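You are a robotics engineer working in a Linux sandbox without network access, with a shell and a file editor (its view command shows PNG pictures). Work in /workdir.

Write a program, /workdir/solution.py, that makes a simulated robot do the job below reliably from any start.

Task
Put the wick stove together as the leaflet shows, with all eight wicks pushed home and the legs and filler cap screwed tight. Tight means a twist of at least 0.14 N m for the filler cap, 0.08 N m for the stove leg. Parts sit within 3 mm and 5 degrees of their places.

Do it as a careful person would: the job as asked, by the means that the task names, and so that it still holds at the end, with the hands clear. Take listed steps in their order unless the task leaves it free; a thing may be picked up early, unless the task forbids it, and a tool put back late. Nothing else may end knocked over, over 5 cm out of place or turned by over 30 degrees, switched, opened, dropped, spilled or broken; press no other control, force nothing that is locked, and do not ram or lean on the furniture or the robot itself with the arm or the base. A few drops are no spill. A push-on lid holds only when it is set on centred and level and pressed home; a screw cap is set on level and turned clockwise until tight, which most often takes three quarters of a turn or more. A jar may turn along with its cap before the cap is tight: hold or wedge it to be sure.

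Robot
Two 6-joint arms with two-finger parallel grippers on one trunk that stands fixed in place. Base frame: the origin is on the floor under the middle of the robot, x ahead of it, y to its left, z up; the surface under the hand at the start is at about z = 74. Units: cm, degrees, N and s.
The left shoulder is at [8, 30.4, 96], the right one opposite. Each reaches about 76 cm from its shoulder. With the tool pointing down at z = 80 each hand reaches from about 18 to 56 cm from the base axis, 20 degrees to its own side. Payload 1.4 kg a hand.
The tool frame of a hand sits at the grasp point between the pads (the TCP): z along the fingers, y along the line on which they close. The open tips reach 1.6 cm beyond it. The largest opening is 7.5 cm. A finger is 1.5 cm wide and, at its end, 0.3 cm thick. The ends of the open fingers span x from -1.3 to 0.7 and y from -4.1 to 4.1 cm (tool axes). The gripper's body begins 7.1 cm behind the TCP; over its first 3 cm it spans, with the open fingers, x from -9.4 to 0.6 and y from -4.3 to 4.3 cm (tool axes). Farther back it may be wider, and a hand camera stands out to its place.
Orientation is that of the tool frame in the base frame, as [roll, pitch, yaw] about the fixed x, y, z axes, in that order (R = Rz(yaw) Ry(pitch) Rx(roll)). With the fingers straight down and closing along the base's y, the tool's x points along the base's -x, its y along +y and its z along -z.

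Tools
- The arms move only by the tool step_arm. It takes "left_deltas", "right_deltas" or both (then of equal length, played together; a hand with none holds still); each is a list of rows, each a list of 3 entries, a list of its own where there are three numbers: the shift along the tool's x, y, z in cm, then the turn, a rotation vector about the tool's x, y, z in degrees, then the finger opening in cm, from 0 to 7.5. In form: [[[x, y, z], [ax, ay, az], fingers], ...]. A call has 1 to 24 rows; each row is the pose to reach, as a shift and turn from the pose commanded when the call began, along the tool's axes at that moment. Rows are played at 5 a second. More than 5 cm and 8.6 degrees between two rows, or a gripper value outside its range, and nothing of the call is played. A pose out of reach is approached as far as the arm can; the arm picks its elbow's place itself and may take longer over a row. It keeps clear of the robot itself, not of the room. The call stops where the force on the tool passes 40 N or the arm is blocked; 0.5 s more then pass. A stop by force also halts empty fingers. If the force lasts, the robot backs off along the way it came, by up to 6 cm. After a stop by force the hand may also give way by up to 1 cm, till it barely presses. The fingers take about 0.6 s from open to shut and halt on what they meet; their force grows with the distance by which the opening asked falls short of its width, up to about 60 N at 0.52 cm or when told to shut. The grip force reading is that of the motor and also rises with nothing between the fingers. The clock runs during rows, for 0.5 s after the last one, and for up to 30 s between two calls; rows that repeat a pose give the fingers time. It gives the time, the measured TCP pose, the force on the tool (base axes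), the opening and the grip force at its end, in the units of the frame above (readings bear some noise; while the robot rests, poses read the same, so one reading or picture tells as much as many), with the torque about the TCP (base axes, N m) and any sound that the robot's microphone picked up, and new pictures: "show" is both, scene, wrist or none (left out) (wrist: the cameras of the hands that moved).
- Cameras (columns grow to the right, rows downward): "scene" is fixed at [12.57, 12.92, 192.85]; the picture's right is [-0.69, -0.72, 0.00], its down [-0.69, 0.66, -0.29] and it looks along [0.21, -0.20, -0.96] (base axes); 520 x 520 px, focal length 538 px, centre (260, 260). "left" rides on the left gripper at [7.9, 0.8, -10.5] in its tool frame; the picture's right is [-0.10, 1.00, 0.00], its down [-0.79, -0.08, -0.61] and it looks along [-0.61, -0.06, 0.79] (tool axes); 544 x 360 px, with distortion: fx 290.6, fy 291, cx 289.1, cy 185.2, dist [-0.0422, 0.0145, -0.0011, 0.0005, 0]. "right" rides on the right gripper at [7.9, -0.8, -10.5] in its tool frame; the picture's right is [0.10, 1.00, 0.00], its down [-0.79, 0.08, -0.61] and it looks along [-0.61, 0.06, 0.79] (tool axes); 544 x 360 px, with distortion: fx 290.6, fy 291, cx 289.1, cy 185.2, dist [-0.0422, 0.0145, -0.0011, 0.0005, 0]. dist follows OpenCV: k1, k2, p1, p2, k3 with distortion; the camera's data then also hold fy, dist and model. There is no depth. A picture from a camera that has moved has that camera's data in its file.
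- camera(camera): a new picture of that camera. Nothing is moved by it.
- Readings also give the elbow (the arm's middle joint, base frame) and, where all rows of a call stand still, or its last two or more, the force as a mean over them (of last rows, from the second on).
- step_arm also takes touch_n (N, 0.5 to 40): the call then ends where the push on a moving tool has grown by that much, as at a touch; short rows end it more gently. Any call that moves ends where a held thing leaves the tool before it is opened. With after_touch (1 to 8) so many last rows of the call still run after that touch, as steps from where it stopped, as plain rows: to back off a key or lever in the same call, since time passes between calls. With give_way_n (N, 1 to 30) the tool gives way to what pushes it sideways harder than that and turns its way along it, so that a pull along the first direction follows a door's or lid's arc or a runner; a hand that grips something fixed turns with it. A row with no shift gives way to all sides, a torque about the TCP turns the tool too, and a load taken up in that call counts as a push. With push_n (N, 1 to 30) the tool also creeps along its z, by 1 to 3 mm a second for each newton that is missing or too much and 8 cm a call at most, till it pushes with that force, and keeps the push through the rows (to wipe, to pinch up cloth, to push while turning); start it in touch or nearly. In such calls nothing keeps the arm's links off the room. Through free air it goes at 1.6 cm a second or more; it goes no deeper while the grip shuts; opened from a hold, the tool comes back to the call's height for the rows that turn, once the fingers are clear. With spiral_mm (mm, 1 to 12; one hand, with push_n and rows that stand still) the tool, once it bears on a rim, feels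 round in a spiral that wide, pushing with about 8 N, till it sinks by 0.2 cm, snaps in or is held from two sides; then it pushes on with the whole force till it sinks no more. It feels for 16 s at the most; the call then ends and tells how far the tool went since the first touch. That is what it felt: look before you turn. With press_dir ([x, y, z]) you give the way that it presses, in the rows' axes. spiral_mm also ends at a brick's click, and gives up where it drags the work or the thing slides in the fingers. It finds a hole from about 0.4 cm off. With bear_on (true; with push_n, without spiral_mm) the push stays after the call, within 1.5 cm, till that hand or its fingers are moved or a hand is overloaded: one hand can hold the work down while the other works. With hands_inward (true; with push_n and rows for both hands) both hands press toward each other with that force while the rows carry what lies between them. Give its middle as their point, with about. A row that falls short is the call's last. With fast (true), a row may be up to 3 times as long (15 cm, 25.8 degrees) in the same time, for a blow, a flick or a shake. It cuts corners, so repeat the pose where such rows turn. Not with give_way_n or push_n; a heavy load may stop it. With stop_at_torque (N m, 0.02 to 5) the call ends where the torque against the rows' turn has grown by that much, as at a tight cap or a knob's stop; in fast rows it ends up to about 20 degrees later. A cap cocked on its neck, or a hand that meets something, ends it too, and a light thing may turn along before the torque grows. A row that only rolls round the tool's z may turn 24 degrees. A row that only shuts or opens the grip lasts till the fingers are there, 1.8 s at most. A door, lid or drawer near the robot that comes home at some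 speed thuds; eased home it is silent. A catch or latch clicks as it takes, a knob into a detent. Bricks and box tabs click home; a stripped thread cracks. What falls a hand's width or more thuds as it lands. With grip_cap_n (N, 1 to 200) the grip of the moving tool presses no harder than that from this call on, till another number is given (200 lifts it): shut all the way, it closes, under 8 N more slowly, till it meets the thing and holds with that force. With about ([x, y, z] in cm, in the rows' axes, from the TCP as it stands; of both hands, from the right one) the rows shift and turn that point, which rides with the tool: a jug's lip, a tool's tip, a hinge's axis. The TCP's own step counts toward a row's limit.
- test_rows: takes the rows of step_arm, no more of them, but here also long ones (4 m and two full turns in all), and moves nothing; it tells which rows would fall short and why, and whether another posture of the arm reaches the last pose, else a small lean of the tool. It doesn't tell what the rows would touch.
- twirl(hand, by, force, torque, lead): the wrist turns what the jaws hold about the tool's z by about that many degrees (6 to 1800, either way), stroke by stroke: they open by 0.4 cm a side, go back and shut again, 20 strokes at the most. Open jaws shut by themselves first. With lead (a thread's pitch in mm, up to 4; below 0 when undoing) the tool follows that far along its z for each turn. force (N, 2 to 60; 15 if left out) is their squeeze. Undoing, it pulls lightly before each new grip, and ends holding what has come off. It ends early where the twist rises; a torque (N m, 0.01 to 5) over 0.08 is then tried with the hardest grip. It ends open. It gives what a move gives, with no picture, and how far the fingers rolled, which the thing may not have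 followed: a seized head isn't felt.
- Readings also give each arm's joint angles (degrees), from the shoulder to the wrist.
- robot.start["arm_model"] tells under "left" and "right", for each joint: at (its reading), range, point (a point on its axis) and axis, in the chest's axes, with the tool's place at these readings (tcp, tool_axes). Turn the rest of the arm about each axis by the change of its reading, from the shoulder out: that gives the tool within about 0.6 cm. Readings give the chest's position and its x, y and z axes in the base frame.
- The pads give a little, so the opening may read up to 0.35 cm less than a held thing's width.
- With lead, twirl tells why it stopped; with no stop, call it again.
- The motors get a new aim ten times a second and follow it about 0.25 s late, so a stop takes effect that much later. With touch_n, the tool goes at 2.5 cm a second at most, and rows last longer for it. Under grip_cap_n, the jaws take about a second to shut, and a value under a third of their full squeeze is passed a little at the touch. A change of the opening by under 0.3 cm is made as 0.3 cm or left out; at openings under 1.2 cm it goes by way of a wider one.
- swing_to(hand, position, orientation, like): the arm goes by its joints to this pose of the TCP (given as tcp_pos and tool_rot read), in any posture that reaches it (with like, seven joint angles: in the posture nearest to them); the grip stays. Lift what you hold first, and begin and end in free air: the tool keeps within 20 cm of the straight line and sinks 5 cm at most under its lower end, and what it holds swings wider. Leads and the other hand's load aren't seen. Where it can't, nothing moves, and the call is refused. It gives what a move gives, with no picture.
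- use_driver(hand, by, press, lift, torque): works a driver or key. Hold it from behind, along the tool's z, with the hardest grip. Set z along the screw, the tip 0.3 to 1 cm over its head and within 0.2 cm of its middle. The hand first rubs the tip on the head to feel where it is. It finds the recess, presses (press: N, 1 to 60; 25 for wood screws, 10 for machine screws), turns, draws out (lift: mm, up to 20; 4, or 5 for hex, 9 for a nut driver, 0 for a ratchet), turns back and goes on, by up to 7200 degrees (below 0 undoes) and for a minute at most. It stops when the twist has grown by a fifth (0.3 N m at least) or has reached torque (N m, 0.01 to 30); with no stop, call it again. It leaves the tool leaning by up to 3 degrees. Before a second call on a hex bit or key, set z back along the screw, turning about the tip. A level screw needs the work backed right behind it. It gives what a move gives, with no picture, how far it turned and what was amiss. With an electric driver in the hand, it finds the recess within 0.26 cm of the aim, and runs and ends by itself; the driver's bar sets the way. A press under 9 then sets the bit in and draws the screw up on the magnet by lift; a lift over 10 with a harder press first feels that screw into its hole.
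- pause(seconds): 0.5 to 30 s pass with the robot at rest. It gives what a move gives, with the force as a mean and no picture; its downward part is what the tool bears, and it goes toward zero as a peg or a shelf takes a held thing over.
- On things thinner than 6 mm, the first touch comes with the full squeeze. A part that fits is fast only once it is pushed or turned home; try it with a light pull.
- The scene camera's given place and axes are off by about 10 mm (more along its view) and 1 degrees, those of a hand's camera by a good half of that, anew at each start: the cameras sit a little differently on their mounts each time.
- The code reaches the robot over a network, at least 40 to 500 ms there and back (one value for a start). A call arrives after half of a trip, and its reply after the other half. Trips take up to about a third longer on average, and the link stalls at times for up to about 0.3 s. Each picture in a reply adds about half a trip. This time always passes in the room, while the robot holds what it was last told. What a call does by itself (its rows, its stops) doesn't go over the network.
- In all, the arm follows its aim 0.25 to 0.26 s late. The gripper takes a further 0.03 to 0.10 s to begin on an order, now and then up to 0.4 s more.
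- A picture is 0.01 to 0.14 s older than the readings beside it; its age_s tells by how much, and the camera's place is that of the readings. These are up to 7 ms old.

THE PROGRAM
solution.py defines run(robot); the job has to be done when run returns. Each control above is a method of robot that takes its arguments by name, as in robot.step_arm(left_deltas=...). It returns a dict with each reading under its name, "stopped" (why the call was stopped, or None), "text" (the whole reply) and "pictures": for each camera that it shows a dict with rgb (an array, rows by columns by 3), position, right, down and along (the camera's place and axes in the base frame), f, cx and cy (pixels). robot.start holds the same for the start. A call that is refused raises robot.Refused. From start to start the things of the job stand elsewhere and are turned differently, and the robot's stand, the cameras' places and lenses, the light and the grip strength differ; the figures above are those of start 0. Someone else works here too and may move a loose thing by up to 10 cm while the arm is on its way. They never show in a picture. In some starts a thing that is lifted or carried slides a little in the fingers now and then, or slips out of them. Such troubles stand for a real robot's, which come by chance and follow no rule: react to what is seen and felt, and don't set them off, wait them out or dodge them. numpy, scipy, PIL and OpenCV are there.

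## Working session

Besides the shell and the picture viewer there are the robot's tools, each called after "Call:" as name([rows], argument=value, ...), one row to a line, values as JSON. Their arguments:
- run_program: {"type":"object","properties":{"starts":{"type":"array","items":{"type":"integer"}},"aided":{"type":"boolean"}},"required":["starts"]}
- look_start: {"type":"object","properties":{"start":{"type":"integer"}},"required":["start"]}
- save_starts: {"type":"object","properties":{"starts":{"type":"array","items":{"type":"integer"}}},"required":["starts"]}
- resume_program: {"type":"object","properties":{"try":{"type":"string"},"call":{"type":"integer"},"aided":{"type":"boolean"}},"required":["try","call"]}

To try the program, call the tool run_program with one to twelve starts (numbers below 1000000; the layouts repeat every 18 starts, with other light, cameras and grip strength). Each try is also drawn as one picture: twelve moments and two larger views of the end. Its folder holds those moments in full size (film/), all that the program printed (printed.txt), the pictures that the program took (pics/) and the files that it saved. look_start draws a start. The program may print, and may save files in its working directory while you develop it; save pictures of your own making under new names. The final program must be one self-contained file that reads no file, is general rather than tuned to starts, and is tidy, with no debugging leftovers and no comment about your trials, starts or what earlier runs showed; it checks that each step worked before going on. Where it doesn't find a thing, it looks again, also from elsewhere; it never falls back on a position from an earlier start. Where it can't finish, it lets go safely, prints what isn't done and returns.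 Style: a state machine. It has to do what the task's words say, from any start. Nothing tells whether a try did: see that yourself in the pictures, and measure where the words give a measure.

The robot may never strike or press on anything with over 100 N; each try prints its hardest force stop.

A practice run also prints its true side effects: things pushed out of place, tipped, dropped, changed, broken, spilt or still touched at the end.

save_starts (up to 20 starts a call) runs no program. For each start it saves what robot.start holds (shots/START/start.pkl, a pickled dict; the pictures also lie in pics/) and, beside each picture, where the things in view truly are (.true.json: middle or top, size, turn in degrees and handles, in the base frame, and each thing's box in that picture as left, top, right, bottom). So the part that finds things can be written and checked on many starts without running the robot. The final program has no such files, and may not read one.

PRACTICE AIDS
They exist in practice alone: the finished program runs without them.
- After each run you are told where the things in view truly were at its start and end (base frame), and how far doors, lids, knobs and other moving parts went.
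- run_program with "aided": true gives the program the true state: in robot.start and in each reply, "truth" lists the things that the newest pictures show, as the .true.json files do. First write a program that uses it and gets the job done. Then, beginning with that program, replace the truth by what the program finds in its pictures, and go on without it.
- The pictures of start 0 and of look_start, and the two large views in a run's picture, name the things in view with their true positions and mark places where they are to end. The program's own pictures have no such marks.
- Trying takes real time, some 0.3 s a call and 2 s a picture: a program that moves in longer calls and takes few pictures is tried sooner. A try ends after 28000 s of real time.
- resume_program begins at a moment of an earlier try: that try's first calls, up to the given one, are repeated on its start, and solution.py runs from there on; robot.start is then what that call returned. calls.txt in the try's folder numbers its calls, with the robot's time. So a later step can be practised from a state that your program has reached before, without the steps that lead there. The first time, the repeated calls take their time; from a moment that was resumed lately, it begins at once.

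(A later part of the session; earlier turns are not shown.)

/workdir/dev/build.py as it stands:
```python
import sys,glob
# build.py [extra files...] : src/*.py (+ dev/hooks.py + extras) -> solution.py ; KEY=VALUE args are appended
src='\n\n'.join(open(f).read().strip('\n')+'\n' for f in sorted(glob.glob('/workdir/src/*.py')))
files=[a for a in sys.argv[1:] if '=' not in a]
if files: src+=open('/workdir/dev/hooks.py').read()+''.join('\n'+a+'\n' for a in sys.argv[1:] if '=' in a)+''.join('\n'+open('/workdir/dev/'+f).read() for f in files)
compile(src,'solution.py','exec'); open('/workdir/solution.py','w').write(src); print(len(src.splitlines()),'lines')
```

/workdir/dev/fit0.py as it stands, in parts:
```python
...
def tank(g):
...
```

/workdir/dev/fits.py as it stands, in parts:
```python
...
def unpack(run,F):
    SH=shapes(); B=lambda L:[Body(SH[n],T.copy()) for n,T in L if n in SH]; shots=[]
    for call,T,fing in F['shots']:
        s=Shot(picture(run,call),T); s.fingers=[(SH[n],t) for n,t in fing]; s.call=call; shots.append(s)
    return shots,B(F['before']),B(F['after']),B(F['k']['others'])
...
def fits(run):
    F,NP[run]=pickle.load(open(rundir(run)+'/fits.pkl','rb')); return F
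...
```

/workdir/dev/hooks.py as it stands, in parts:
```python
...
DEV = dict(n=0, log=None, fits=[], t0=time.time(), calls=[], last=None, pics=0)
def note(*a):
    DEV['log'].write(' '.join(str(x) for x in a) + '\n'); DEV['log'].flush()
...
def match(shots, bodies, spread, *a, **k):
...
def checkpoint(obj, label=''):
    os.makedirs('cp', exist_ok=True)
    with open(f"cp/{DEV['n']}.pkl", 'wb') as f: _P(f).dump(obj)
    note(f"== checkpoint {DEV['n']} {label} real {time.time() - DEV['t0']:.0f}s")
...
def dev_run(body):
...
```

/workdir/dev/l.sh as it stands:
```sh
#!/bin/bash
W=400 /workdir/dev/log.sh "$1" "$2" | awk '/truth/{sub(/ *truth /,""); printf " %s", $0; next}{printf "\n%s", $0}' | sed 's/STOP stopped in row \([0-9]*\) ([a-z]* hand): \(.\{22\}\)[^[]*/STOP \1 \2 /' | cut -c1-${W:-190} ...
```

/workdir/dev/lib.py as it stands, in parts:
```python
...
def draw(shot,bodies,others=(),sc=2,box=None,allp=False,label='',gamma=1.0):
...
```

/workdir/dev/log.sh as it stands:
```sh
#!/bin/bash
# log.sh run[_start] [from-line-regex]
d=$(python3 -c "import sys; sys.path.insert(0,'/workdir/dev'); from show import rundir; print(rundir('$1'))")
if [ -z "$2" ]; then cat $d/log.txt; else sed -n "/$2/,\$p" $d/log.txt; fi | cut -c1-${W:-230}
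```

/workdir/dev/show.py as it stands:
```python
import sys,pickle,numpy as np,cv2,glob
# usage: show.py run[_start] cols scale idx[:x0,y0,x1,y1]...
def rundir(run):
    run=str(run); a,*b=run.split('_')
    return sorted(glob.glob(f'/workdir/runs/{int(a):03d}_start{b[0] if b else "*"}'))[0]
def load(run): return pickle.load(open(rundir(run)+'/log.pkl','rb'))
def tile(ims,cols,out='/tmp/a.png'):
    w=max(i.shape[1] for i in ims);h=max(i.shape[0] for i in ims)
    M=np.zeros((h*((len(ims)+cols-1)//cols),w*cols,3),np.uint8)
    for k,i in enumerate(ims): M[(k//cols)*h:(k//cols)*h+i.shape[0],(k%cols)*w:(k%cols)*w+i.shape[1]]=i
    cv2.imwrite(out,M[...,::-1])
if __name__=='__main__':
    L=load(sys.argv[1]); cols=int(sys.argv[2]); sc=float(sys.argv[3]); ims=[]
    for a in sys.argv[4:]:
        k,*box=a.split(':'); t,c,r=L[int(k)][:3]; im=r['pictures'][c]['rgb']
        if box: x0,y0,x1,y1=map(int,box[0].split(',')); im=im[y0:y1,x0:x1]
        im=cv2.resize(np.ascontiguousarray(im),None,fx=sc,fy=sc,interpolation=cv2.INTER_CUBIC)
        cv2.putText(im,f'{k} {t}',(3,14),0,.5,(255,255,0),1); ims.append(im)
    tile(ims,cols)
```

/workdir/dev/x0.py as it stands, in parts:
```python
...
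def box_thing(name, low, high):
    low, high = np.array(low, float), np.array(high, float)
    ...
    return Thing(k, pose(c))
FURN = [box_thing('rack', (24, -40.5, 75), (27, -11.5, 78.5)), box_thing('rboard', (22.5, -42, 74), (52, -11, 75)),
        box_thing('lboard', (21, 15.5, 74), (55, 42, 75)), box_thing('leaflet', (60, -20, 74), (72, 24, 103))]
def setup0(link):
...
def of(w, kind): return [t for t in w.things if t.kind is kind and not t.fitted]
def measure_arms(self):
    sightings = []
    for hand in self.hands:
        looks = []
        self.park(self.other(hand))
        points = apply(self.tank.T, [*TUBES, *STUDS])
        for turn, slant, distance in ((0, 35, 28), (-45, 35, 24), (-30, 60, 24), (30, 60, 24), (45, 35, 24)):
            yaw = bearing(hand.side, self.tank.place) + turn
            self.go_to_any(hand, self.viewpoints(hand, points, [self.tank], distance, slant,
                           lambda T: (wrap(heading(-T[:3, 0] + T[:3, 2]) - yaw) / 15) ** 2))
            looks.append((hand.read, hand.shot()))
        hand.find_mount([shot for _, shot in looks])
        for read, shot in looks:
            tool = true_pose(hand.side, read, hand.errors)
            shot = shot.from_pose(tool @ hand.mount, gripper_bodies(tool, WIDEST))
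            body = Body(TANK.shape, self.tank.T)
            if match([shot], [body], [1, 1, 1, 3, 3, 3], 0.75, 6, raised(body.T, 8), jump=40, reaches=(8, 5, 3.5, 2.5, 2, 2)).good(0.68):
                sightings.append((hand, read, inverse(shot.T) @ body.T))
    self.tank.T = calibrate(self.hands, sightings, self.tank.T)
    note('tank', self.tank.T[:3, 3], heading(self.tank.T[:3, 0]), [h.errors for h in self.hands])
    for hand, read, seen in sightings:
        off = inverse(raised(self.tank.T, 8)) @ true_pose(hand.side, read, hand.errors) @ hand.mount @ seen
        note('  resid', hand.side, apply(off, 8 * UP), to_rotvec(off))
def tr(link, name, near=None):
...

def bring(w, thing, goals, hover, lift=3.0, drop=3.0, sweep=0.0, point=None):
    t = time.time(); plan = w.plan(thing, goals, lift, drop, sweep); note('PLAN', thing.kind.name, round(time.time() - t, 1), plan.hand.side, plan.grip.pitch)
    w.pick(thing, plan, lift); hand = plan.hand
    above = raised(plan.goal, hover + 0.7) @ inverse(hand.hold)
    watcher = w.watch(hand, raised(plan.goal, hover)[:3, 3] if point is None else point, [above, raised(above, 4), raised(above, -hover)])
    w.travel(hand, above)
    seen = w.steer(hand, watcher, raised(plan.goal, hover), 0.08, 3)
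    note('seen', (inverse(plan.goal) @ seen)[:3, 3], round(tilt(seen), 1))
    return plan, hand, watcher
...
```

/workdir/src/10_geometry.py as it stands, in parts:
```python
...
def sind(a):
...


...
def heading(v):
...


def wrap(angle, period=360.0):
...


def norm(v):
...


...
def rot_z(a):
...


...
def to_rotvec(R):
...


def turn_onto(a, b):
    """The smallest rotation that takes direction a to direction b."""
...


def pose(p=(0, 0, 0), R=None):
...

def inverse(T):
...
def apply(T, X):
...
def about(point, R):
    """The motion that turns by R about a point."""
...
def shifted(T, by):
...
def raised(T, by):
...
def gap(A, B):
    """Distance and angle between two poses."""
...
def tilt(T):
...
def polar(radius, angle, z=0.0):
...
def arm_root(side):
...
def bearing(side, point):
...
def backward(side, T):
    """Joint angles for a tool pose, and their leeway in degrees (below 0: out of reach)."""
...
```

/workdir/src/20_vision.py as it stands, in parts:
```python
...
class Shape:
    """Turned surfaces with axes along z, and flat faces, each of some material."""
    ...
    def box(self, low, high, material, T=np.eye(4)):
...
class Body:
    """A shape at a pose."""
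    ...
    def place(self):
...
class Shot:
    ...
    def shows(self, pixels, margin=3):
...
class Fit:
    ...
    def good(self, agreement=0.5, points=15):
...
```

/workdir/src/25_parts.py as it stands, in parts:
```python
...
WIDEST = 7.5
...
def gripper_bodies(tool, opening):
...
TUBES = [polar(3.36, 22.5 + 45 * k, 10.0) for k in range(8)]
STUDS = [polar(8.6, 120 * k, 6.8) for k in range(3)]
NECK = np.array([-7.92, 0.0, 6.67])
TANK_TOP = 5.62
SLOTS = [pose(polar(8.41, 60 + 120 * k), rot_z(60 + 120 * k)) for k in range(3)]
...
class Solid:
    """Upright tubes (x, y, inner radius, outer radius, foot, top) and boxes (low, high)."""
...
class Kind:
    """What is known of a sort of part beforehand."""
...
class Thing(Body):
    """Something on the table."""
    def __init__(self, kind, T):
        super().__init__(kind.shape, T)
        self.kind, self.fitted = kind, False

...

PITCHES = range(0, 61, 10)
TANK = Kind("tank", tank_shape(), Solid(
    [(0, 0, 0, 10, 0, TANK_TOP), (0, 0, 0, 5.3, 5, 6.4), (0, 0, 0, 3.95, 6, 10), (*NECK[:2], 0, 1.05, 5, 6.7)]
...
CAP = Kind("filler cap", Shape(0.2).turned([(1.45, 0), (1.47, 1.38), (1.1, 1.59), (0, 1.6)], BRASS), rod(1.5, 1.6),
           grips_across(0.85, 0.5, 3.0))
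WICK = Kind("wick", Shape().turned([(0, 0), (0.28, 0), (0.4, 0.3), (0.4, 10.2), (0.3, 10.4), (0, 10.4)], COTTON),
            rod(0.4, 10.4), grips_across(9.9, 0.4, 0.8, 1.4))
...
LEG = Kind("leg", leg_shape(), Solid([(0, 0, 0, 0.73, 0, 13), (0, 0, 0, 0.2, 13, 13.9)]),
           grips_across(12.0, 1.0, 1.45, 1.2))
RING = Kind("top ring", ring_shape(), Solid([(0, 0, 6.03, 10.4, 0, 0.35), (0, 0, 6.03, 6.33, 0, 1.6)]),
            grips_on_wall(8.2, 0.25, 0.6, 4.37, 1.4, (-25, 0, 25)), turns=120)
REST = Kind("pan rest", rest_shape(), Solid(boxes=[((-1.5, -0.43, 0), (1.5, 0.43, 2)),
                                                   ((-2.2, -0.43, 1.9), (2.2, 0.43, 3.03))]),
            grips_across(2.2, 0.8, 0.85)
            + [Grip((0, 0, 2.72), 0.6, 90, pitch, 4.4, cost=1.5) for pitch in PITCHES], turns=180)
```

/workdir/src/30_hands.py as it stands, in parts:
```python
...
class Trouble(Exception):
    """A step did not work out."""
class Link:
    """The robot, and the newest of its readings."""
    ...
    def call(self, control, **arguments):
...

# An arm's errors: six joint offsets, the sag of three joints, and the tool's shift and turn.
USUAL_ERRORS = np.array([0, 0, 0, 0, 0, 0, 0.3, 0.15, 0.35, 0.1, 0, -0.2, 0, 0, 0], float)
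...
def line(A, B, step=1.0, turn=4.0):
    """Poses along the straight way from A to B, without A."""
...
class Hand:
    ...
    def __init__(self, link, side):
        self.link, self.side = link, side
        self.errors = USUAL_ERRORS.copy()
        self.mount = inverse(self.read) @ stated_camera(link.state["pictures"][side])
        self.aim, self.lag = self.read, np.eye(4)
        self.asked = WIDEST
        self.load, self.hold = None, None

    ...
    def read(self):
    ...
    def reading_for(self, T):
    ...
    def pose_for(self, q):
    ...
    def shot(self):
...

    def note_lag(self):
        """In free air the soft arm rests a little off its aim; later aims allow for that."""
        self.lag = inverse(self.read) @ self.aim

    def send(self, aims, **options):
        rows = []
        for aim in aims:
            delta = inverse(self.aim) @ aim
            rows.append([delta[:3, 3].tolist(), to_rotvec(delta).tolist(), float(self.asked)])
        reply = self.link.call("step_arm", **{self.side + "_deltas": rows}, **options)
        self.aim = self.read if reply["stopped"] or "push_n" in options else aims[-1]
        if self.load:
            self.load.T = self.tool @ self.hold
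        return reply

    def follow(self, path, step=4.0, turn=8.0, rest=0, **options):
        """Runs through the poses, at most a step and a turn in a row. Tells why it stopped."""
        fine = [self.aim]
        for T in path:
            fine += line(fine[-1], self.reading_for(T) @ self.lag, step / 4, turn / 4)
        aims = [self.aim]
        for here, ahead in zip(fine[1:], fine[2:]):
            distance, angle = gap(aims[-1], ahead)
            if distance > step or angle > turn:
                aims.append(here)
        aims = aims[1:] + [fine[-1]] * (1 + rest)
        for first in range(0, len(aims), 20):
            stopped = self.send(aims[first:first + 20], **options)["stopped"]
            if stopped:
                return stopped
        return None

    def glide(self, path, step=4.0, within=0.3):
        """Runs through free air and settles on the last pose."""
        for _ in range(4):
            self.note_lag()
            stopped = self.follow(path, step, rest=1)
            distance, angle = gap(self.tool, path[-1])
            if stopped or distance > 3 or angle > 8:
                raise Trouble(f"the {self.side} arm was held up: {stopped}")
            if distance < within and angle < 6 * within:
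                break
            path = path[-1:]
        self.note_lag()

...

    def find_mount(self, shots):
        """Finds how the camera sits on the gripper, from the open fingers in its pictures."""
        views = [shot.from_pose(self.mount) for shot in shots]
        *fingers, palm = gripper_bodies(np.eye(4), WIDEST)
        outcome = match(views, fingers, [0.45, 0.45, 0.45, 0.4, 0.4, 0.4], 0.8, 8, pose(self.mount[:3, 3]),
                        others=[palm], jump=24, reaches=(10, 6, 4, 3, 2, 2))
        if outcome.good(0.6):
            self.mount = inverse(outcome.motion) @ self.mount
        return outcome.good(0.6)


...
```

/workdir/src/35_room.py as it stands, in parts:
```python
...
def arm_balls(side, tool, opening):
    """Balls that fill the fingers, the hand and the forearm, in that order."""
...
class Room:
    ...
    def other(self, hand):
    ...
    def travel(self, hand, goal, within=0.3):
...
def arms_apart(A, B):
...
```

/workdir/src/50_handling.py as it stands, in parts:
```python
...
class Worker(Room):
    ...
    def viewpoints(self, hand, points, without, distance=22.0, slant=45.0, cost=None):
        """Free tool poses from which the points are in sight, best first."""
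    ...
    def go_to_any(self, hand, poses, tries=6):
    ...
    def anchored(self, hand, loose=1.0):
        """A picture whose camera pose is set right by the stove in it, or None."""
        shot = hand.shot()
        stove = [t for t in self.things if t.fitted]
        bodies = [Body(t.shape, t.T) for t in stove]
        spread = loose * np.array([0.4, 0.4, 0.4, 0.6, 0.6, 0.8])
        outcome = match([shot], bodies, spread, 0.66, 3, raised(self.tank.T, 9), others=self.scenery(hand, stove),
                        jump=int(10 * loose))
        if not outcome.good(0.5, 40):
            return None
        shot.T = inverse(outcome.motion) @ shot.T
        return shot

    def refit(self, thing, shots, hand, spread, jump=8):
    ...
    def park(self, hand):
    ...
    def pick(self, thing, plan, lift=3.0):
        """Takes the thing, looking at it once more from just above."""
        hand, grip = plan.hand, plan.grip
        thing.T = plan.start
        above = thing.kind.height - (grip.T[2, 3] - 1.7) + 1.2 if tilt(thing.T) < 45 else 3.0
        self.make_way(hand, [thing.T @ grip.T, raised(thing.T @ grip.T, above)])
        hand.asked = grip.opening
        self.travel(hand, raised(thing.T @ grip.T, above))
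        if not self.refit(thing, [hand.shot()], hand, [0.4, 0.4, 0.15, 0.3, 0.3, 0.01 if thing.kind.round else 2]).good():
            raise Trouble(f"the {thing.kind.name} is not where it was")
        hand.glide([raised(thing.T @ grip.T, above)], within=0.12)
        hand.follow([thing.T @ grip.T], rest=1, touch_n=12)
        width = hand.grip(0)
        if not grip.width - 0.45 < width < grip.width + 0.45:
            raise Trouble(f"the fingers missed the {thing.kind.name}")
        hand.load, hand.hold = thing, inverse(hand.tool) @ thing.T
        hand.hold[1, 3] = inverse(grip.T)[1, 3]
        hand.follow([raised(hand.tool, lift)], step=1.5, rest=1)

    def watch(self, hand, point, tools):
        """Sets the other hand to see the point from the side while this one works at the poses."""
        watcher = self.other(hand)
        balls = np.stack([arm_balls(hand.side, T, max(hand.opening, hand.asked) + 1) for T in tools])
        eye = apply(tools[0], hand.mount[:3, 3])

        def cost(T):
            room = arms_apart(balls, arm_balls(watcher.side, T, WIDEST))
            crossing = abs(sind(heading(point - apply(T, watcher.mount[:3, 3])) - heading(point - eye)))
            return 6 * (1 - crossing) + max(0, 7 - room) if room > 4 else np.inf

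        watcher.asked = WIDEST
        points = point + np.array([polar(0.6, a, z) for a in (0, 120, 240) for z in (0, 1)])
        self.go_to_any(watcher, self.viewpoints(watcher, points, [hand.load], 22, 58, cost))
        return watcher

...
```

```bash
cd /workdir; grep -n "rot_z" dev/t_rest.py | head -5; python3 - <<'EOF'
import json
for s in (0,2,3,13,17):
    T=json.load(open(f'/workdir/shots/{s}/pics/000_scene.true.json')); T=T if isinstance(T,list) else T.get('things',T)
    print(s,[(t['centre'],t['size'],t['yaw'],t['tilt']) for t in T if t['name']=='pan rest'])
EOF
cat > /tmp/t.py <<'EOF'
exec(open('/workdir/dev/fits.py').read().split("if __name__")[0])
FS=fits('14_18'); shots,b0,b1,oth=unpack('14_18',FS[12]); s=shots[0]; w=b1[0]; print(w.place)
W=[Body(WICK.shape,pose((w.place[0],w.place[1]-3.5*k,75.1))) for k in range(8)]
R=Body(Shape(.4).box((-1.0,-26.25,0),(1.0,1.75,3.0),WOOD),W[0].T)
tile([draw(s,[R]+W,oth[:0],sc=4,box=(140,0,380,250),allp=True,gamma=.8)],1)
EOF
python3 /tmp/t.py
```

```text
16:    T=pose(A-.45*UP,rot_z(heading(B-A)+90)@rot_x(90)); b=Body(rest(g)[0][0],T); F=match([s],[b],[.3,.3,.5,1,1,3],jump=6); print(F.agreement)
0 [([21.0, -20.2, 75.5], [4.4, 0.9, 3.0], -42.0, 0), ([21.3, -38.6, 75.5], [4.4, 0.9, 3.0], -71.0, 0)]
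2 [([26.5, -11.7, 75.5], [4.4, 0.9, 3.0], -65.0, 0), ([62.9, -21.4, 74.4], [4.4, 0.9, 3.0], -80.0, 90)]
3 [([34.9, -42.7, 75.5], [4.4, 0.9, 3.0], 148.0, 0), ([35.9, -6.9, 74.4], [4.4, 0.9, 3.0], -129.0, 90)]
13 [([26.6, -21.4, 75.5], [4.4, 0.9, 3.0], 89.0, 0), ([26.0, -12.1, 74.4], [4.4, 0.9, 3.0], -63.0, 90)]
17 [([30.7, 6.6, 75.5], [4.4, 0.9, 3.0], -143.0, 0), ([63.3, -33.0, 74.4], [4.4, 0.9, 3.0], -163.0, 90)]
[ 26.34 -14.34  75.21]
```

View /tmp/a.png

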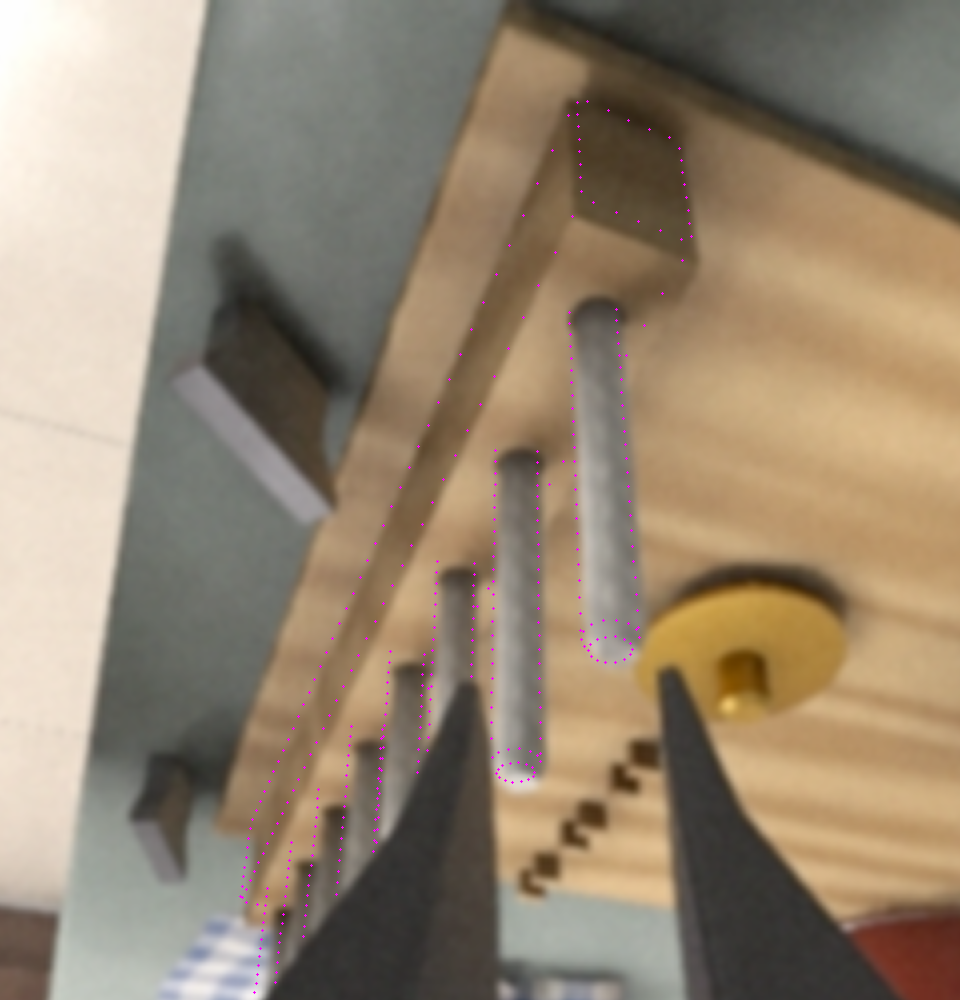

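```bash
cd /workdir
python3 - <<'EOF'
s=open('src/30_hands.py').read()
s=s.replace("self.aim, self.lag = self.read, np.eye(4)\n        self.asked = WIDEST","self.aim, self.asked = self.read, WIDEST")
a=s.index("    def note_lag"); b=s.index("    def find_mount")
s=s[:a]+'''    def send(self, aims, **options):
        rows = []
        for aim in aims:
            delta = inverse(self.aim) @ aim
            rows.append([delta[:3, 3].tolist(), to_rotvec(delta).tolist(), float(self.asked)])
        if "push_n" in options:
            options["press_dir"] = (-self.aim[2, :3]).tolist()
        reply = self.link.call("step_arm", **{self.side + "_deltas": rows}, **options)
        if "push_n" in options and not reply["stopped"]:
            self.aim = raised(self.read, -options["push_n"] / STIFFNESS)
        else:
            self.aim = self.read if reply["stopped"] else aims[-1]
        if self.load:
            self.load.T = self.tool @ self.hold
        return reply["stopped"]

    def follow(self, path, step=4.0, turn=8.0, rest=0, **options):
        """Runs through the poses, at most a step and a turn in a row. Tells why it stopped."""
        fine = [self.aim]
        for T in path:
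            fine += line(fine[-1], self.reading_for(T), step / 4, turn / 4)
        aims = [self.aim]
        for here, ahead in zip(fine[1:], fine[2:]):
            distance, angle = gap(aims[-1], ahead)
            if distance > step or angle > turn:
                aims.append(here)
        aims = aims[1:] + [fine[-1]] * (1 + rest)
        for first in range(0, len(aims), 24):
            stopped = self.send(aims[first:first + 24], **options)
            if stopped:
                return stopped
        return None

    def settle(self, T, size=0.25):
        """Shakes the joints' friction off with a level wiggle that dies away on the pose."""
        aim, way = self.reading_for(T), polar(size, bearing(self.side, T[:3, 3]) + 40)
        approach = line(self.aim, aim, 2.0)[:-1]
        return self.send(approach + [shifted(aim, share * way) for share in (1, -0.8, 0.55, -0.3, 0.1, 0)])

    def glide(self, path, step=4.0, within=0.3):
        """Runs through free air and comes to rest on the last pose."""
        stopped = self.follow(path, step, rest=1)
        for attempt in range(3):
            self.check_load()
            distance, angle = gap(self.tool, path[-1])
            if stopped or distance > 3 or angle > 8:
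                raise Trouble(f"the {self.side} arm was held up: {stopped}")
            if distance < within and angle < 6 * within:
                return
            if attempt:
                self.aim = self.read
            stopped = self.settle(path[-1])

    def grip(self, opening, **options):
        self.asked = float(np.clip(opening, 0, WIDEST))
        self.send([self.aim], **options)
        return self.opening

    def check_load(self):
        if self.load and self.opening < 0.5 * self.held_width:
            thing, self.load = self.load, None
            thing.lost = True
            raise Trouble(f"the {thing.kind.name} slipped out of the fingers")

'''+s[b:]
s=s.replace("self.load, self.hold = None, None","self.load, self.hold, self.held_width = None, None, 0.0")
s=s.replace("# An arm's errors:","STIFFNESS = 22.0  # N for each cm by which the aim lies beyond what the tool touches\n\n# An arm's errors:")
open('src/30_hands.py','w').write(s)

s=open('src/25_parts.py').read()
s=s.replace("self.kind, self.fitted = kind, False","self.kind, self.fitted, self.lost = kind, False, False")
s=s.replace("PITCHES = range(0, 61, 10)\n","""def block(name, low, high, material=None):
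    return Kind(name, material and Shape(0.5).box(low, high, material), Solid(boxes=[(low, high)]), turns=360)


PITCHES = range(0, 61, 10)
RACK = block("rack", (-1.05, -14, 0), (1.05, 14, 3.5), WOOD)
""")
open('src/25_parts.py','w').write(s)

s=open('src/50_handling.py').read()
a=s.index("        hand.glide([raised(thing.T @ grip.T, above)], within=0.12)"); b=s.index("    def watch")
s=s[:a]+'''        hand.glide([raised(thing.T @ grip.T, above), thing.T @ grip.T], 1.0, 0.15)
        width = hand.grip(0)
        if not max(0.05, grip.width - 0.45) < width < grip.width + 0.45:
            raise Trouble(f"the fingers missed the {thing.kind.name}")
        hand.load, hand.hold, hand.held_width = thing, inverse(hand.tool) @ thing.T, width
        hand.hold[1, 3] = inverse(grip.T)[1, 3]
        hand.glide([raised(hand.tool, lift)], 1.5, 1.0)

    def watch(self, hand, points, tools):
        """Sets the other hand to see the points from the side while this one works at the poses."""
        watcher, middle = self.other(hand), points.mean(0)
        balls = np.stack([arm_balls(hand.side, T, hand.opening + 2) for T in tools])
        eye = apply(tools[0], hand.mount[:3, 3])

        def cost(T):
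            room = arms_apart(balls, arm_balls(watcher.side, T, WIDEST))
            crossing = abs(sind(heading(middle - apply(T, watcher.mount[:3, 3])) - heading(middle - eye)))
            return 6 * (1 - crossing) + max(0, 7 - room) if room > 4 else np.inf

        watcher.asked = WIDEST
        distance = 20 + 0.7 * np.ptp(points, axis=0).max()
        self.go_to_any(watcher, self.viewpoints(watcher, points, [hand.load], distance, 55, cost))
        return watcher

    def sight_load(self, hand, watcher, loose=1.0):
        """Sees where the held thing is, in relation to the stove."""
        thing = hand.load
        shots = [self.anchored(h) for h in (hand, watcher) if h]
        tool = shots[0].T @ inverse(hand.mount)
        body = Body(thing.shape, tool @ hand.hold)
        others = [t for t in self.things if t.shape and t is not thing] + gripper_bodies(tool, hand.opening)
        spread = loose * np.array([0.25, 0.25, 0.25, 1.5, 1.5, 0.01 if thing.kind.round else 1.5])
        outcome = match(shots, [body], spread, 0.7, 3, pose(tool[:3, 3]), others=others, jump=int(8 * loose))
        if not outcome.good(0.4):
            raise Trouble(f"the {thing.kind.name} is not seen in the fingers")
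        hand.hold = inverse(tool) @ body.T
        thing.T = hand.tool @ hand.hold
        return body.T

    def steer(self, hand, watcher, goal, within=0.25):
        """Brings the held thing to the goal by eye. Gives the tool's pose for that."""
        for _ in range(3):
            seen = self.sight_load(hand, watcher)
            if hand.load.kind.round:
                goal = pose(goal[:3, 3], turn_onto(seen[:3, 2], goal[:3, 2]) @ seen[:3, :3])
            tool = goal @ inverse(seen) @ hand.tool
            done = norm((goal - seen)[:2, 3]) < within and gap(goal, seen)[1] < 1.5
            if done:
                break
            hand.glide([tool], 1.0, 0.15)
        hand.settle(tool, 0.15)
        return tool

    def let_go(self, hand, opening, rise):
        here, hand.load = hand.tool, None
        hand.follow([here])
        hand.grip(opening)
        hand.follow([raised(here, rise)], 1.5)
'''
s=s.replace('''        """A picture whose camera pose is set right by the stove in it, or None."""''','''        """A picture whose camera pose is set right by the stove, where enough of it shows."""''')
s=s.replace('''        if not outcome.good(0.5, 40):
            return None
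        shot.T = inverse(outcome.motion) @ shot.T
''','''        if outcome.good(0.5, 40):
            shot.T = inverse(outcome.motion) @ shot.T
''')
s=s.replace("[0.4, 0.4, 0.15, 0.3, 0.3, 0.01 if thing.kind.round else 2]).good():","[0.6, 0.6, 0.15, 0.3, 0.3, 0.01 if thing.kind.round else 2], 20).good():")
open('src/50_handling.py','w').write(s)

s=open('dev/x0.py').read()
s=s.replace("box_thing('rack', (24, -40.5, 75), (27, -11.5, 78.5)), ","Thing(RACK, pose((25.5, -25.95, 75))), ")
s=s.replace("    for hand, read, seen in sightings:\n","    for t in self.things[1:]: t.T = self.tank.T @ inverse(pose((42.3, 2.2, 74), rot_z(-2))) @ t.T\n    for hand, read, seen in sightings[:0]:\n")
s=s[:s.index('def bring')]+'''
def bring(w, thing, goals, hover, lift=3.0, drop=3.0, sweep=0.0, high=0):
    t = time.time(); plan = w.plan(thing, goals, lift, drop, sweep); note('PLAN', thing.kind.name, round(time.time() - t, 1), plan.hand.side, plan.grip.pitch)
    w.pick(thing, plan, lift); hand = plan.hand
    above = raised(plan.goal, hover) @ inverse(hand.hold)
    points = np.vstack([apply(raised(plan.goal, hover), thing.kind.hull[::3]), apply(w.tank.T, TUBES)])
    watcher = w.watch(hand, points, [above, raised(above, 4 + high), raised(above, -hover)])
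    w.travel(hand, raised(above, 0.4 + high))
    if high: hand.glide([above], 1.0)
    return plan, hand, watcher, w.steer(hand, watcher, raised(plan.goal, hover))
def screw(w, hand, width, torque, name, half=60, most=14):
    axis = hand.load.place.copy(); hand.load.fitted = True; hand.load = None
    T0 = hand.tool
    turn = lambda a: about(axis, rot_z(a)) @ T0
    arc = lambda a, b: [turn(x) for x in np.linspace(a, b, 16)[1:]]
    hand.follow([raised(T, -0.3) for T in arc(0, -half)])
    hand.follow([turn(-half)]); total = half
    for stroke in range(most):
        hand.grip(width + 1.2); hand.follow(arc(-half, half), turn=24, fast=True); hand.grip(0)
        stopped = hand.follow(arc(half, -half), stop_at_torque=torque, **(dict(fast=True, turn=18) if total + 2 * half < 900 else {})); total += 2 * half
        if stopped: break
    here = hand.tool
    hand.follow([about(axis, rot_z(-a)) @ here for a in range(2, 21, 2)], turn=2.2, stop_at_torque=2 * torque); note('   further', gap(here, hand.tool))
    if name == 'filler cap':
        for k in range(3): hand.follow([about(axis, rot_z(-8)) @ hand.pose_for(backward(hand.side, hand.aim)[0])], turn=2.2); note(DEV['last']['text'][-120:].replace('\\n', ' '))
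    tr(w.link, 'stove tank')
    w.let_go(hand, width + 1.2, 3.5)
def retank(w, hand):
    T = hand.tool; shot = w.anchored(hand, 2); move = T @ hand.mount @ inverse(shot.T); note('retank', (move @ w.tank.T)[:3, 3] - w.tank.place, to_rotvec(move))
    new = move @ w.tank.T; new = pose((*new[:2, 3], 74), rot_z(heading(new[:3, 0]))); move = new @ inverse(w.tank.T)
    for t in w.things:
        if t.fitted: t.T = move @ t.T
'''
open('dev/x0.py','w').write(s)
EOF
cat > dev/x1.py <<'EOF'
def exp_cap(w, link):
    goal = w.tank.T @ pose(NECK * (1, 1, 0) + (0, 0, 6.0))
    plan, hand, watcher, T = bring(w, of(w, CAP)[0], [goal], 1.2, sweep=120)
    hand.follow([raised(T, -1.5)], step=0.4); tr(link, 'filler cap')
    screw(w, hand, 3.0, 0.25, 'filler cap'); watcher.shot(); hand.shot()
def exp_wick(w, link):
    for k, tube in enumerate((0, 1, 4, 5)):
        goal = w.tank.T @ pose(TUBES[tube] * (1, 1, 0) + (0, 0, 1.2)); wick = of(w, WICK)[0]
        plan, hand, watcher, T = bring(w, wick, [goal], 9.3, lift=4.5, drop=11)
        TR = lambda: tr(link, 'cotton wick', goal[:3, 3]); TR()
        if k == 0:
            for d in (0.8, 1.6, 3, 5, 7, 8.5, 9.3, 10, 10.7, 11.4):
                stopped = hand.follow([raised(T, -d)], step=0.5, touch_n=30); TR()
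                if stopped: break
        elif k in (1, 3):
            hand.follow([raised(T, -1.5)], step=0.5, touch_n=15); TR()
            hand.follow([raised(T, -11.4)], step=0.5, touch_n=30); TR()
        else:
            hand.follow([raised(T, -8)], step=0.5, touch_n=30); TR()
            hand.send([hand.aim] * 12, push_n=28); TR()
        watcher.shot(); w.let_go(hand, 1.8, 2.5); wick.T = raised(goal, -.5); wick.fitted = True
        hand.shot(); TR()
def examine(w, thing, spread, n=2):
    hand = min(w.hands, key=lambda h: norm(arm_root(h.side) - thing.place)); shots = []
    w.park(w.other(hand)); hand.asked = WIDEST
    for turn in (-35, 35)[:n]:
        yaw = bearing(hand.side, thing.place) + turn
        w.go_to_any(hand, w.viewpoints(hand, apply(thing.T, thing.kind.hull[::5]), [thing], 24, 45, lambda T: (wrap(heading(-T[:3, 0] + T[:3, 2]) - yaw) / 15) ** 2))
        shots.append(hand.shot()); w.refit(thing, shots, hand, spread, 20)
    note('examined', thing.kind.name, thing.place, tilt(thing.T), heading(thing.T[:3, 0]))
def exp_leg(w, link):
    for k in (1, 2, 0):
        goal = w.tank.T @ pose(STUDS[k] * (1, 1, 0) + (0, 0, TANK_TOP))
        plan, hand, watcher, T = bring(w, of(w, LEG)[0], [goal], 1.7, lift=4, sweep=120)
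        hand.follow([raised(T, -1.7)], step=0.4); note('short', hand.tool[2, 3] - T[2, 3] + 1.7)
        leg = hand.load; screw(w, hand, 1.45, 0.15, 'stove leg'); leg.T = goal; retank(w, watcher)
    checkpoint(w, 'legs')
    ring = of(w, RING)[0]; examine(w, ring, [1, 1, .3, 1, 1, 4])
    goal = raised(w.tank.T, 18.6)
    plan, hand, watcher, T = bring(w, ring, [goal], 1.5); tr(link, 'top ring'); checkpoint(w, 'ring above')
    hand.follow([raised(T, -1.8)], step=0.4); note('short', hand.tool[2, 3] - T[2, 3] + 1.5); tr(link, 'top ring')
    w.let_go(hand, plan.grip.opening, 3); ring.T = plan.goal; ring.fitted = True; watcher.shot(); tr(link, 'top ring')
    checkpoint(w, 'ring')
    for slot in SLOTS:
        rest = of(w, REST)[0]; goal = raised(w.tank.T, 18.6 + 0.33) @ slot
        plan, hand, watcher, T = bring(w, rest, [goal], 1.4); tr(link, 'pan rest', goal[:3, 3])
        hand.follow([raised(T, -1.8)], step=0.4); note('short', hand.tool[2, 3] - T[2, 3] + 1.4); tr(link, 'pan rest', goal[:3, 3])
        hand.follow([raised(T, -3)], step=0.4, touch_n=22); note('short', hand.tool[2, 3] - T[2, 3] + 1.4); tr(link, 'pan rest', goal[:3, 3])
        w.let_go(hand, plan.grip.opening, 3); rest.T = plan.goal; rest.fitted = True; hand.shot(); tr(link, 'pan rest', goal[:3, 3])
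def body(robot):
    link = Link(robot)
    w = setup0(link); n = int(os.getcwd().split('start')[-1])
    measure_arms(w)
    checkpoint(w, 'calibrated')
    {0: exp_cap, 18: exp_wick, 36: exp_leg}[n](w, link)
run = dev_run(body)
EOF
python3 dev/build.py x0.py x1.py
```

```text
1486 lines
```

Call:
run_program(starts=[0,18,36], aided=true)

```text
start 0: the program ran to its end; ended at 150 s after 81 calls; force stops 0; side effects: none; picture: runs/015_start0/film.png
truly, at the start (base frame, cm): stove tank middle [42.3, 2.2, 79.0], turned -92.0 degrees; cotton wick middle [25.5, -13.7, 80.2], turned -90.0 degrees; cotton wick middle [25.5, -17.2, 80.2], turned -90.0 degrees; cotton wick middle [25.5, -20.7, 80.2], turned -90.0 degrees; cotton wick middle [25.5, -24.2, 80.2], turned -90.0 degrees; cotton wick middle [25.5, -27.7, 80.2], turned -90.0 degrees; cotton wick middle [25.5, -31.2, 80.2], turned -90.0 degrees; cotton wick middle [25.5, -34.7, 80.2], turned -90.0 degrees; cotton wick middle [25.5, -38.2, 80.2], turned -90.0 degrees; narrow pierced sleeve middle [23.5, -0.7, 77.5], turned 111.0 degrees; flame spreader middle [34.5, -24.0, 76.3], turned -90.0 degrees; wide pierced sleeve middle [46.6, -20.2, 79.9], turned -171.0 degrees; burner casing middle [53.5, -41.6, 80.9], turned -56.0 degrees; top ring middle [43.0, 27.7, 77.0], turned -93.0 degrees; pan rest middle [21.0, -20.2, 75.5], turned -42.0 degrees; pan rest middle [21.3, -38.6, 75.5], turned -71.0 degrees
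truly, at the end (base frame, cm): stove tank middle [42.3, 2.3, 79.0], turned -93.0 degrees; cotton wick middle [25.5, -13.7, 80.2], turned -90.0 degrees; cotton wick middle [25.5, -17.2, 80.2], turned -90.0 degrees; cotton wick middle [25.5, -20.7, 80.2], turned -90.0 degrees; cotton wick middle [25.5, -24.2, 80.2], turned -90.0 degrees; cotton wick middle [25.5, -27.7, 80.2], turned -90.0 degrees; cotton wick middle [25.5, -31.2, 80.2], turned -90.0 degrees; cotton wick middle [25.5, -34.7, 80.2], turned -90.0 degrees; cotton wick middle [25.5, -38.2, 80.2], turned -90.0 degrees; narrow pierced sleeve middle [23.5, -0.7, 77.5], turned 111.0 degrees; flame spreader middle [34.5, -24.0, 76.3], turned -90.0 degrees; wide pierced sleeve middle [46.6, -20.2, 79.9], turned -171.0 degrees; burner casing middle [53.5, -41.6, 80.9], turned -56.0 degrees; top ring middle [43.0, 27.7, 77.0], turned -93.0 degrees; pan rest middle [21.0, -20.2, 75.5], turned -42.0 degrees; pan rest middle [21.3, -38.6, 75.5], turned -71.0 degrees

start 18: the program ran to its end; ended at 45 s after 26 calls; force stops 0; side effects: none; picture: runs/015_start18/film.png
truly, at the start (base frame, cm): stove tank middle [42.3, 2.2, 79.0], turned -92.0 degrees; cotton wick middle [25.5, -13.7, 80.2], turned -90.0 degrees; cotton wick middle [25.5, -17.2, 80.2], turned -90.0 degrees; cotton wick middle [25.5, -20.7, 80.2], turned -90.0 degrees; cotton wick middle [25.5, -24.2, 80.2], turned -90.0 degrees; cotton wick middle [25.5, -27.7, 80.2], turned -90.0 degrees; cotton wick middle [25.5, -31.2, 80.2], turned -90.0 degrees; cotton wick middle [25.5, -34.7, 80.2], turned -90.0 degrees; cotton wick middle [25.5, -38.2, 80.2], turned -90.0 degrees; narrow pierced sleeve middle [23.5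, -0.7, 77.5], turned 111.0 degrees; flame spreader middle [34.5, -24.0, 76.3], turned -90.0 degrees; wide pierced sleeve middle [46.6, -20.2, 79.9], turned -171.0 degrees; burner casing middle [53.5, -41.6, 80.9], turned -56.0 degrees; top ring middle [43.0, 27.7, 77.0], turned -93.0 degrees; pan rest middle [21.0, -20.2, 75.5], turned -42.0 degrees; pan rest middle [21.3, -38.6, 75.5], turned -71.0 degrees
truly, at the end (base frame, cm): stove tank middle [42.3, 2.2, 79.0], turned -92.0 degrees; cotton wick middle [25.5, -13.7, 80.2], turned -90.0 degrees; cotton wick middle [25.5, -17.2, 80.2], turned -90.0 degrees; cotton wick middle [25.5, -20.7, 80.2], turned -90.0 degrees; cotton wick middle [25.5, -24.2, 80.2], turned -90.0 degrees; cotton wick middle [25.5, -27.7, 80.2], turned -90.0 degrees; cotton wick middle [25.5, -31.2, 80.2], turned -90.0 degrees; cotton wick middle [25.5, -34.7, 80.2], turned -90.0 degrees; cotton wick middle [25.5, -38.2, 80.2], turned -90.0 degrees; narrow pierced sleeve middle [23.5, -0.7, 77.5], turned 111.0 degrees; flame spreader middle [34.5, -24.0, 76.3], turned -90.0 degrees; wide pierced sleeve middle [46.6, -20.2, 79.9], turned -171.0 degrees; burner casing middle [53.5, -41.6, 80.9], turned -56.0 degrees; top ring middle [43.0, 27.7, 77.0], turned -93.0 degrees; pan rest middle [21.0, -20.2, 75.5], turned -42.0 degrees; pan rest middle [21.3, -38.6, 75.5], turned -71.0 degrees
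le "solution.py", line 1212, in pick
    raise Trouble(f"the {thing.kind.name} is not where it was")
<run_path>.Trouble: the wick is not where it was

start 36: the program ran to its end; ended at 269 s after 154 calls; force stops 0; side effects: none; picture: runs/015_start36/film.png
truly, at the start (base frame, cm): stove tank middle [42.3, 2.2, 79.0], turned -92.0 degrees; cotton wick middle [25.5, -13.7, 80.2], turned -90.0 degrees; cotton wick middle [25.5, -17.2, 80.2], turned -90.0 degrees; cotton wick middle [25.5, -20.7, 80.2], turned -90.0 degrees; cotton wick middle [25.5, -24.2, 80.2], turned -90.0 degrees; cotton wick middle [25.5, -27.7, 80.2], turned -90.0 degrees; cotton wick middle [25.5, -31.2, 80.2], turned -90.0 degrees; cotton wick middle [25.5, -34.7, 80.2], turned -90.0 degrees; cotton wick middle [25.5, -38.2, 80.2], turned -90.0 degrees; narrow pierced sleeve middle [23.5, -0.7, 77.5], turned 111.0 degrees; flame spreader middle [34.5, -24.0, 76.3], turned -90.0 degrees; wide pierced sleeve middle [46.6, -20.2, 79.9], turned -171.0 degrees; burner casing middle [53.5, -41.6, 80.9], turned -56.0 degrees; top ring middle [43.0, 27.7, 77.0], turned -93.0 degrees; pan rest middle [21.0, -20.2, 75.5], turned -42.0 degrees; pan rest middle [21.3, -38.6, 75.5], turned -71.0 degrees
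truly, at the end (base frame, cm): stove tank middle [42.4, 2.2, 79.0], turned -92.0 degrees; cotton wick middle [25.5, -13.7, 80.2], turned -90.0 degrees; cotton wick middle [25.5, -17.2, 80.2], turned -90.0 degrees; cotton wick middle [25.5, -20.7, 80.2], turned -90.0 degrees; cotton wick middle [25.5, -24.2, 80.2], turned -90.0 degrees; cotton wick middle [25.5, -27.7, 80.2], turned -90.0 degrees; cotton wick middle [25.5, -31.2, 80.2], turned -90.0 degrees; cotton wick middle [25.5, -34.7, 80.2], turned -90.0 degrees; cotton wick middle [25.5, -38.2, 80.2], turned -90.0 degrees; narrow pierced sleeve middle [23.5, -0.7, 77.5], turned 111.0 degrees; flame spreader middle [34.5, -24.0, 76.3], turned -90.0 degrees; wide pierced sleeve middle [46.6, -20.2, 79.9], turned -171.0 degrees; burner casing middle [53.5, -41.6, 80.9], turned -56.0 degrees; top ring middle [43.0, 27.7, 77.0], turned -93.0 degrees; pan rest middle [21.0, -20.2, 75.5], turned -42.0 degrees; pan rest middle [21.3, -38.6, 75.5], turned -71.0 degrees
                                                                                  ^^^^^^^^^
AttributeError: 'NoneType' object has no attribute 'hand'
```

```bash
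cd /workdir; dev/l.sh 15_18 PLAN | grep -v 'tank \[\|x 0.[0-3]cm [01]d >' | head -75; dev/l.sh 15_0 PLAN | tail -16 | cut -c1-150
```

```text
PLAN wick 0.4 left 20
#23 t39 r 20x 52.9cm 123d > 21.31,-51.62,102.65 F 1,-1,-0 Mz -0.05 o 7.5  
#24 t44 l 24x 67.3cm 107d > 25.64,-13.49,88.39 F -0,3,-0 Mz -0.01 o 2.17  
   fit12 wick [26] a=0.48 n=54 d=0.06,-0.85,0.06 r=-0.0,0.1,-0.0
Traceback (most recent call last):
  File "solution.py", line 1340, in run
    try: body(robot)
         ~~~~^^^^^^^
  File "solution.py", line 1485, in body
    {0: exp_cap, 18: exp_wick, 36: exp_leg}[n](w, link)
    ~~~~~~~~~~~~~~~~~~~~~~~~~~~~~~~~~~~~~~~~~~^^^^^^^^^
  File "solution.py", line 1439, in exp_wick
    plan, hand, watcher, T = bring(w, wick, [goal], 9.3, lift=4.5, drop=11)
                             ~~~~~^^^^^^^^^^^^^^^^^^^^^^^^^^^^^^^^^^^^^^^^^
  File "solution.py", line 1401, in bring
    w.pick(thing, plan, lift); hand = plan.hand
    ~~~~~~^^^^^^^^^^^^^^^^^^^
  File "solution.py", line 1212, in pick
    raise Trouble(f"the {thing.kind.name} is not where it was")
<run_path>.Trouble: the wick is not where it was

real 42 s

#70 t133 l 6x 0.5cm 120d fast=True > 34.14,2.17,82.31 F 5,-5,-1 Mz -0.04 o 4.18  
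#71 t135 l 1x 0.0cm 0d > 34.08,2.16,82.31 F 2,-1,1 Mz 0.03 o 2.87  
#72 t138 l 17x 0.5cm 120d stop_a=0.25 > 34.10,2.61,82.34 F 4,-3,0 Mz -0.09 o 2.87 STOP 10 the torque grew by the 
#73 t140 l 10x 0.2cm 20d stop_a=0.5 > 34.08,2.63,82.33 F -1,0,1 Mz -0.1 o 2.88 STOP 4 the torque grew by the 
   further (0.03252614115557274, 1.730188964557087)
#74 t141 l 4x 0.1cm 8d > 34.07,2.65,82.33 F -4,2,-0 Mz 0.39 o 2.87  
of: [130.0, -110.0] chest position: [-0.0, -0.02, 95.99] chest axes: [[1.0, 0.0, 0.0], [0.0, 1.0, 0.0], [0.0, 0.0, 1.0]]
#75 t143 l 4x 0.1cm 8d > 34.15,2.70,82.35 F 2,-2,0 Mz 0.45 o 2.84  
of: [120.0, -120.0] chest position: [-0.0, -0.02, 95.99] chest axes: [[1.0, 0.0, 0.0], [0.0, 1.0, 0.0], [0.0, 0.0, 1.0]]
#76 t145 l 4x 0.1cm 8d > 34.08,2.77,82.37 F -6,4,2 Mz 0.7 o 2.84  
of: [110.0, -130.0] chest position: [-0.0, -0.02, 95.99] chest axes: [[1.0, 0.0, 0.0], [0.0, 1.0, 0.0], [0.0, 0.0, 1.0]] [([42.3, 2.3, 79.0], -93.0, 0
#77 t146 l 1x 0.2cm 4d > 34.08,2.79,82.39 F -2,4,0 Mz -0.02 o 2.84  
#78 t147 l 1x 0.0cm 0d > 34.10,2.70,82.42 F 0,-0,-0 Mz -0.01 o 4.24  
#79 t148 l 3x 3.5cm 0d > 34.13,2.80,85.69 F -1,2,-2 Mz 0.01 o 4.24  
real 186 s
```

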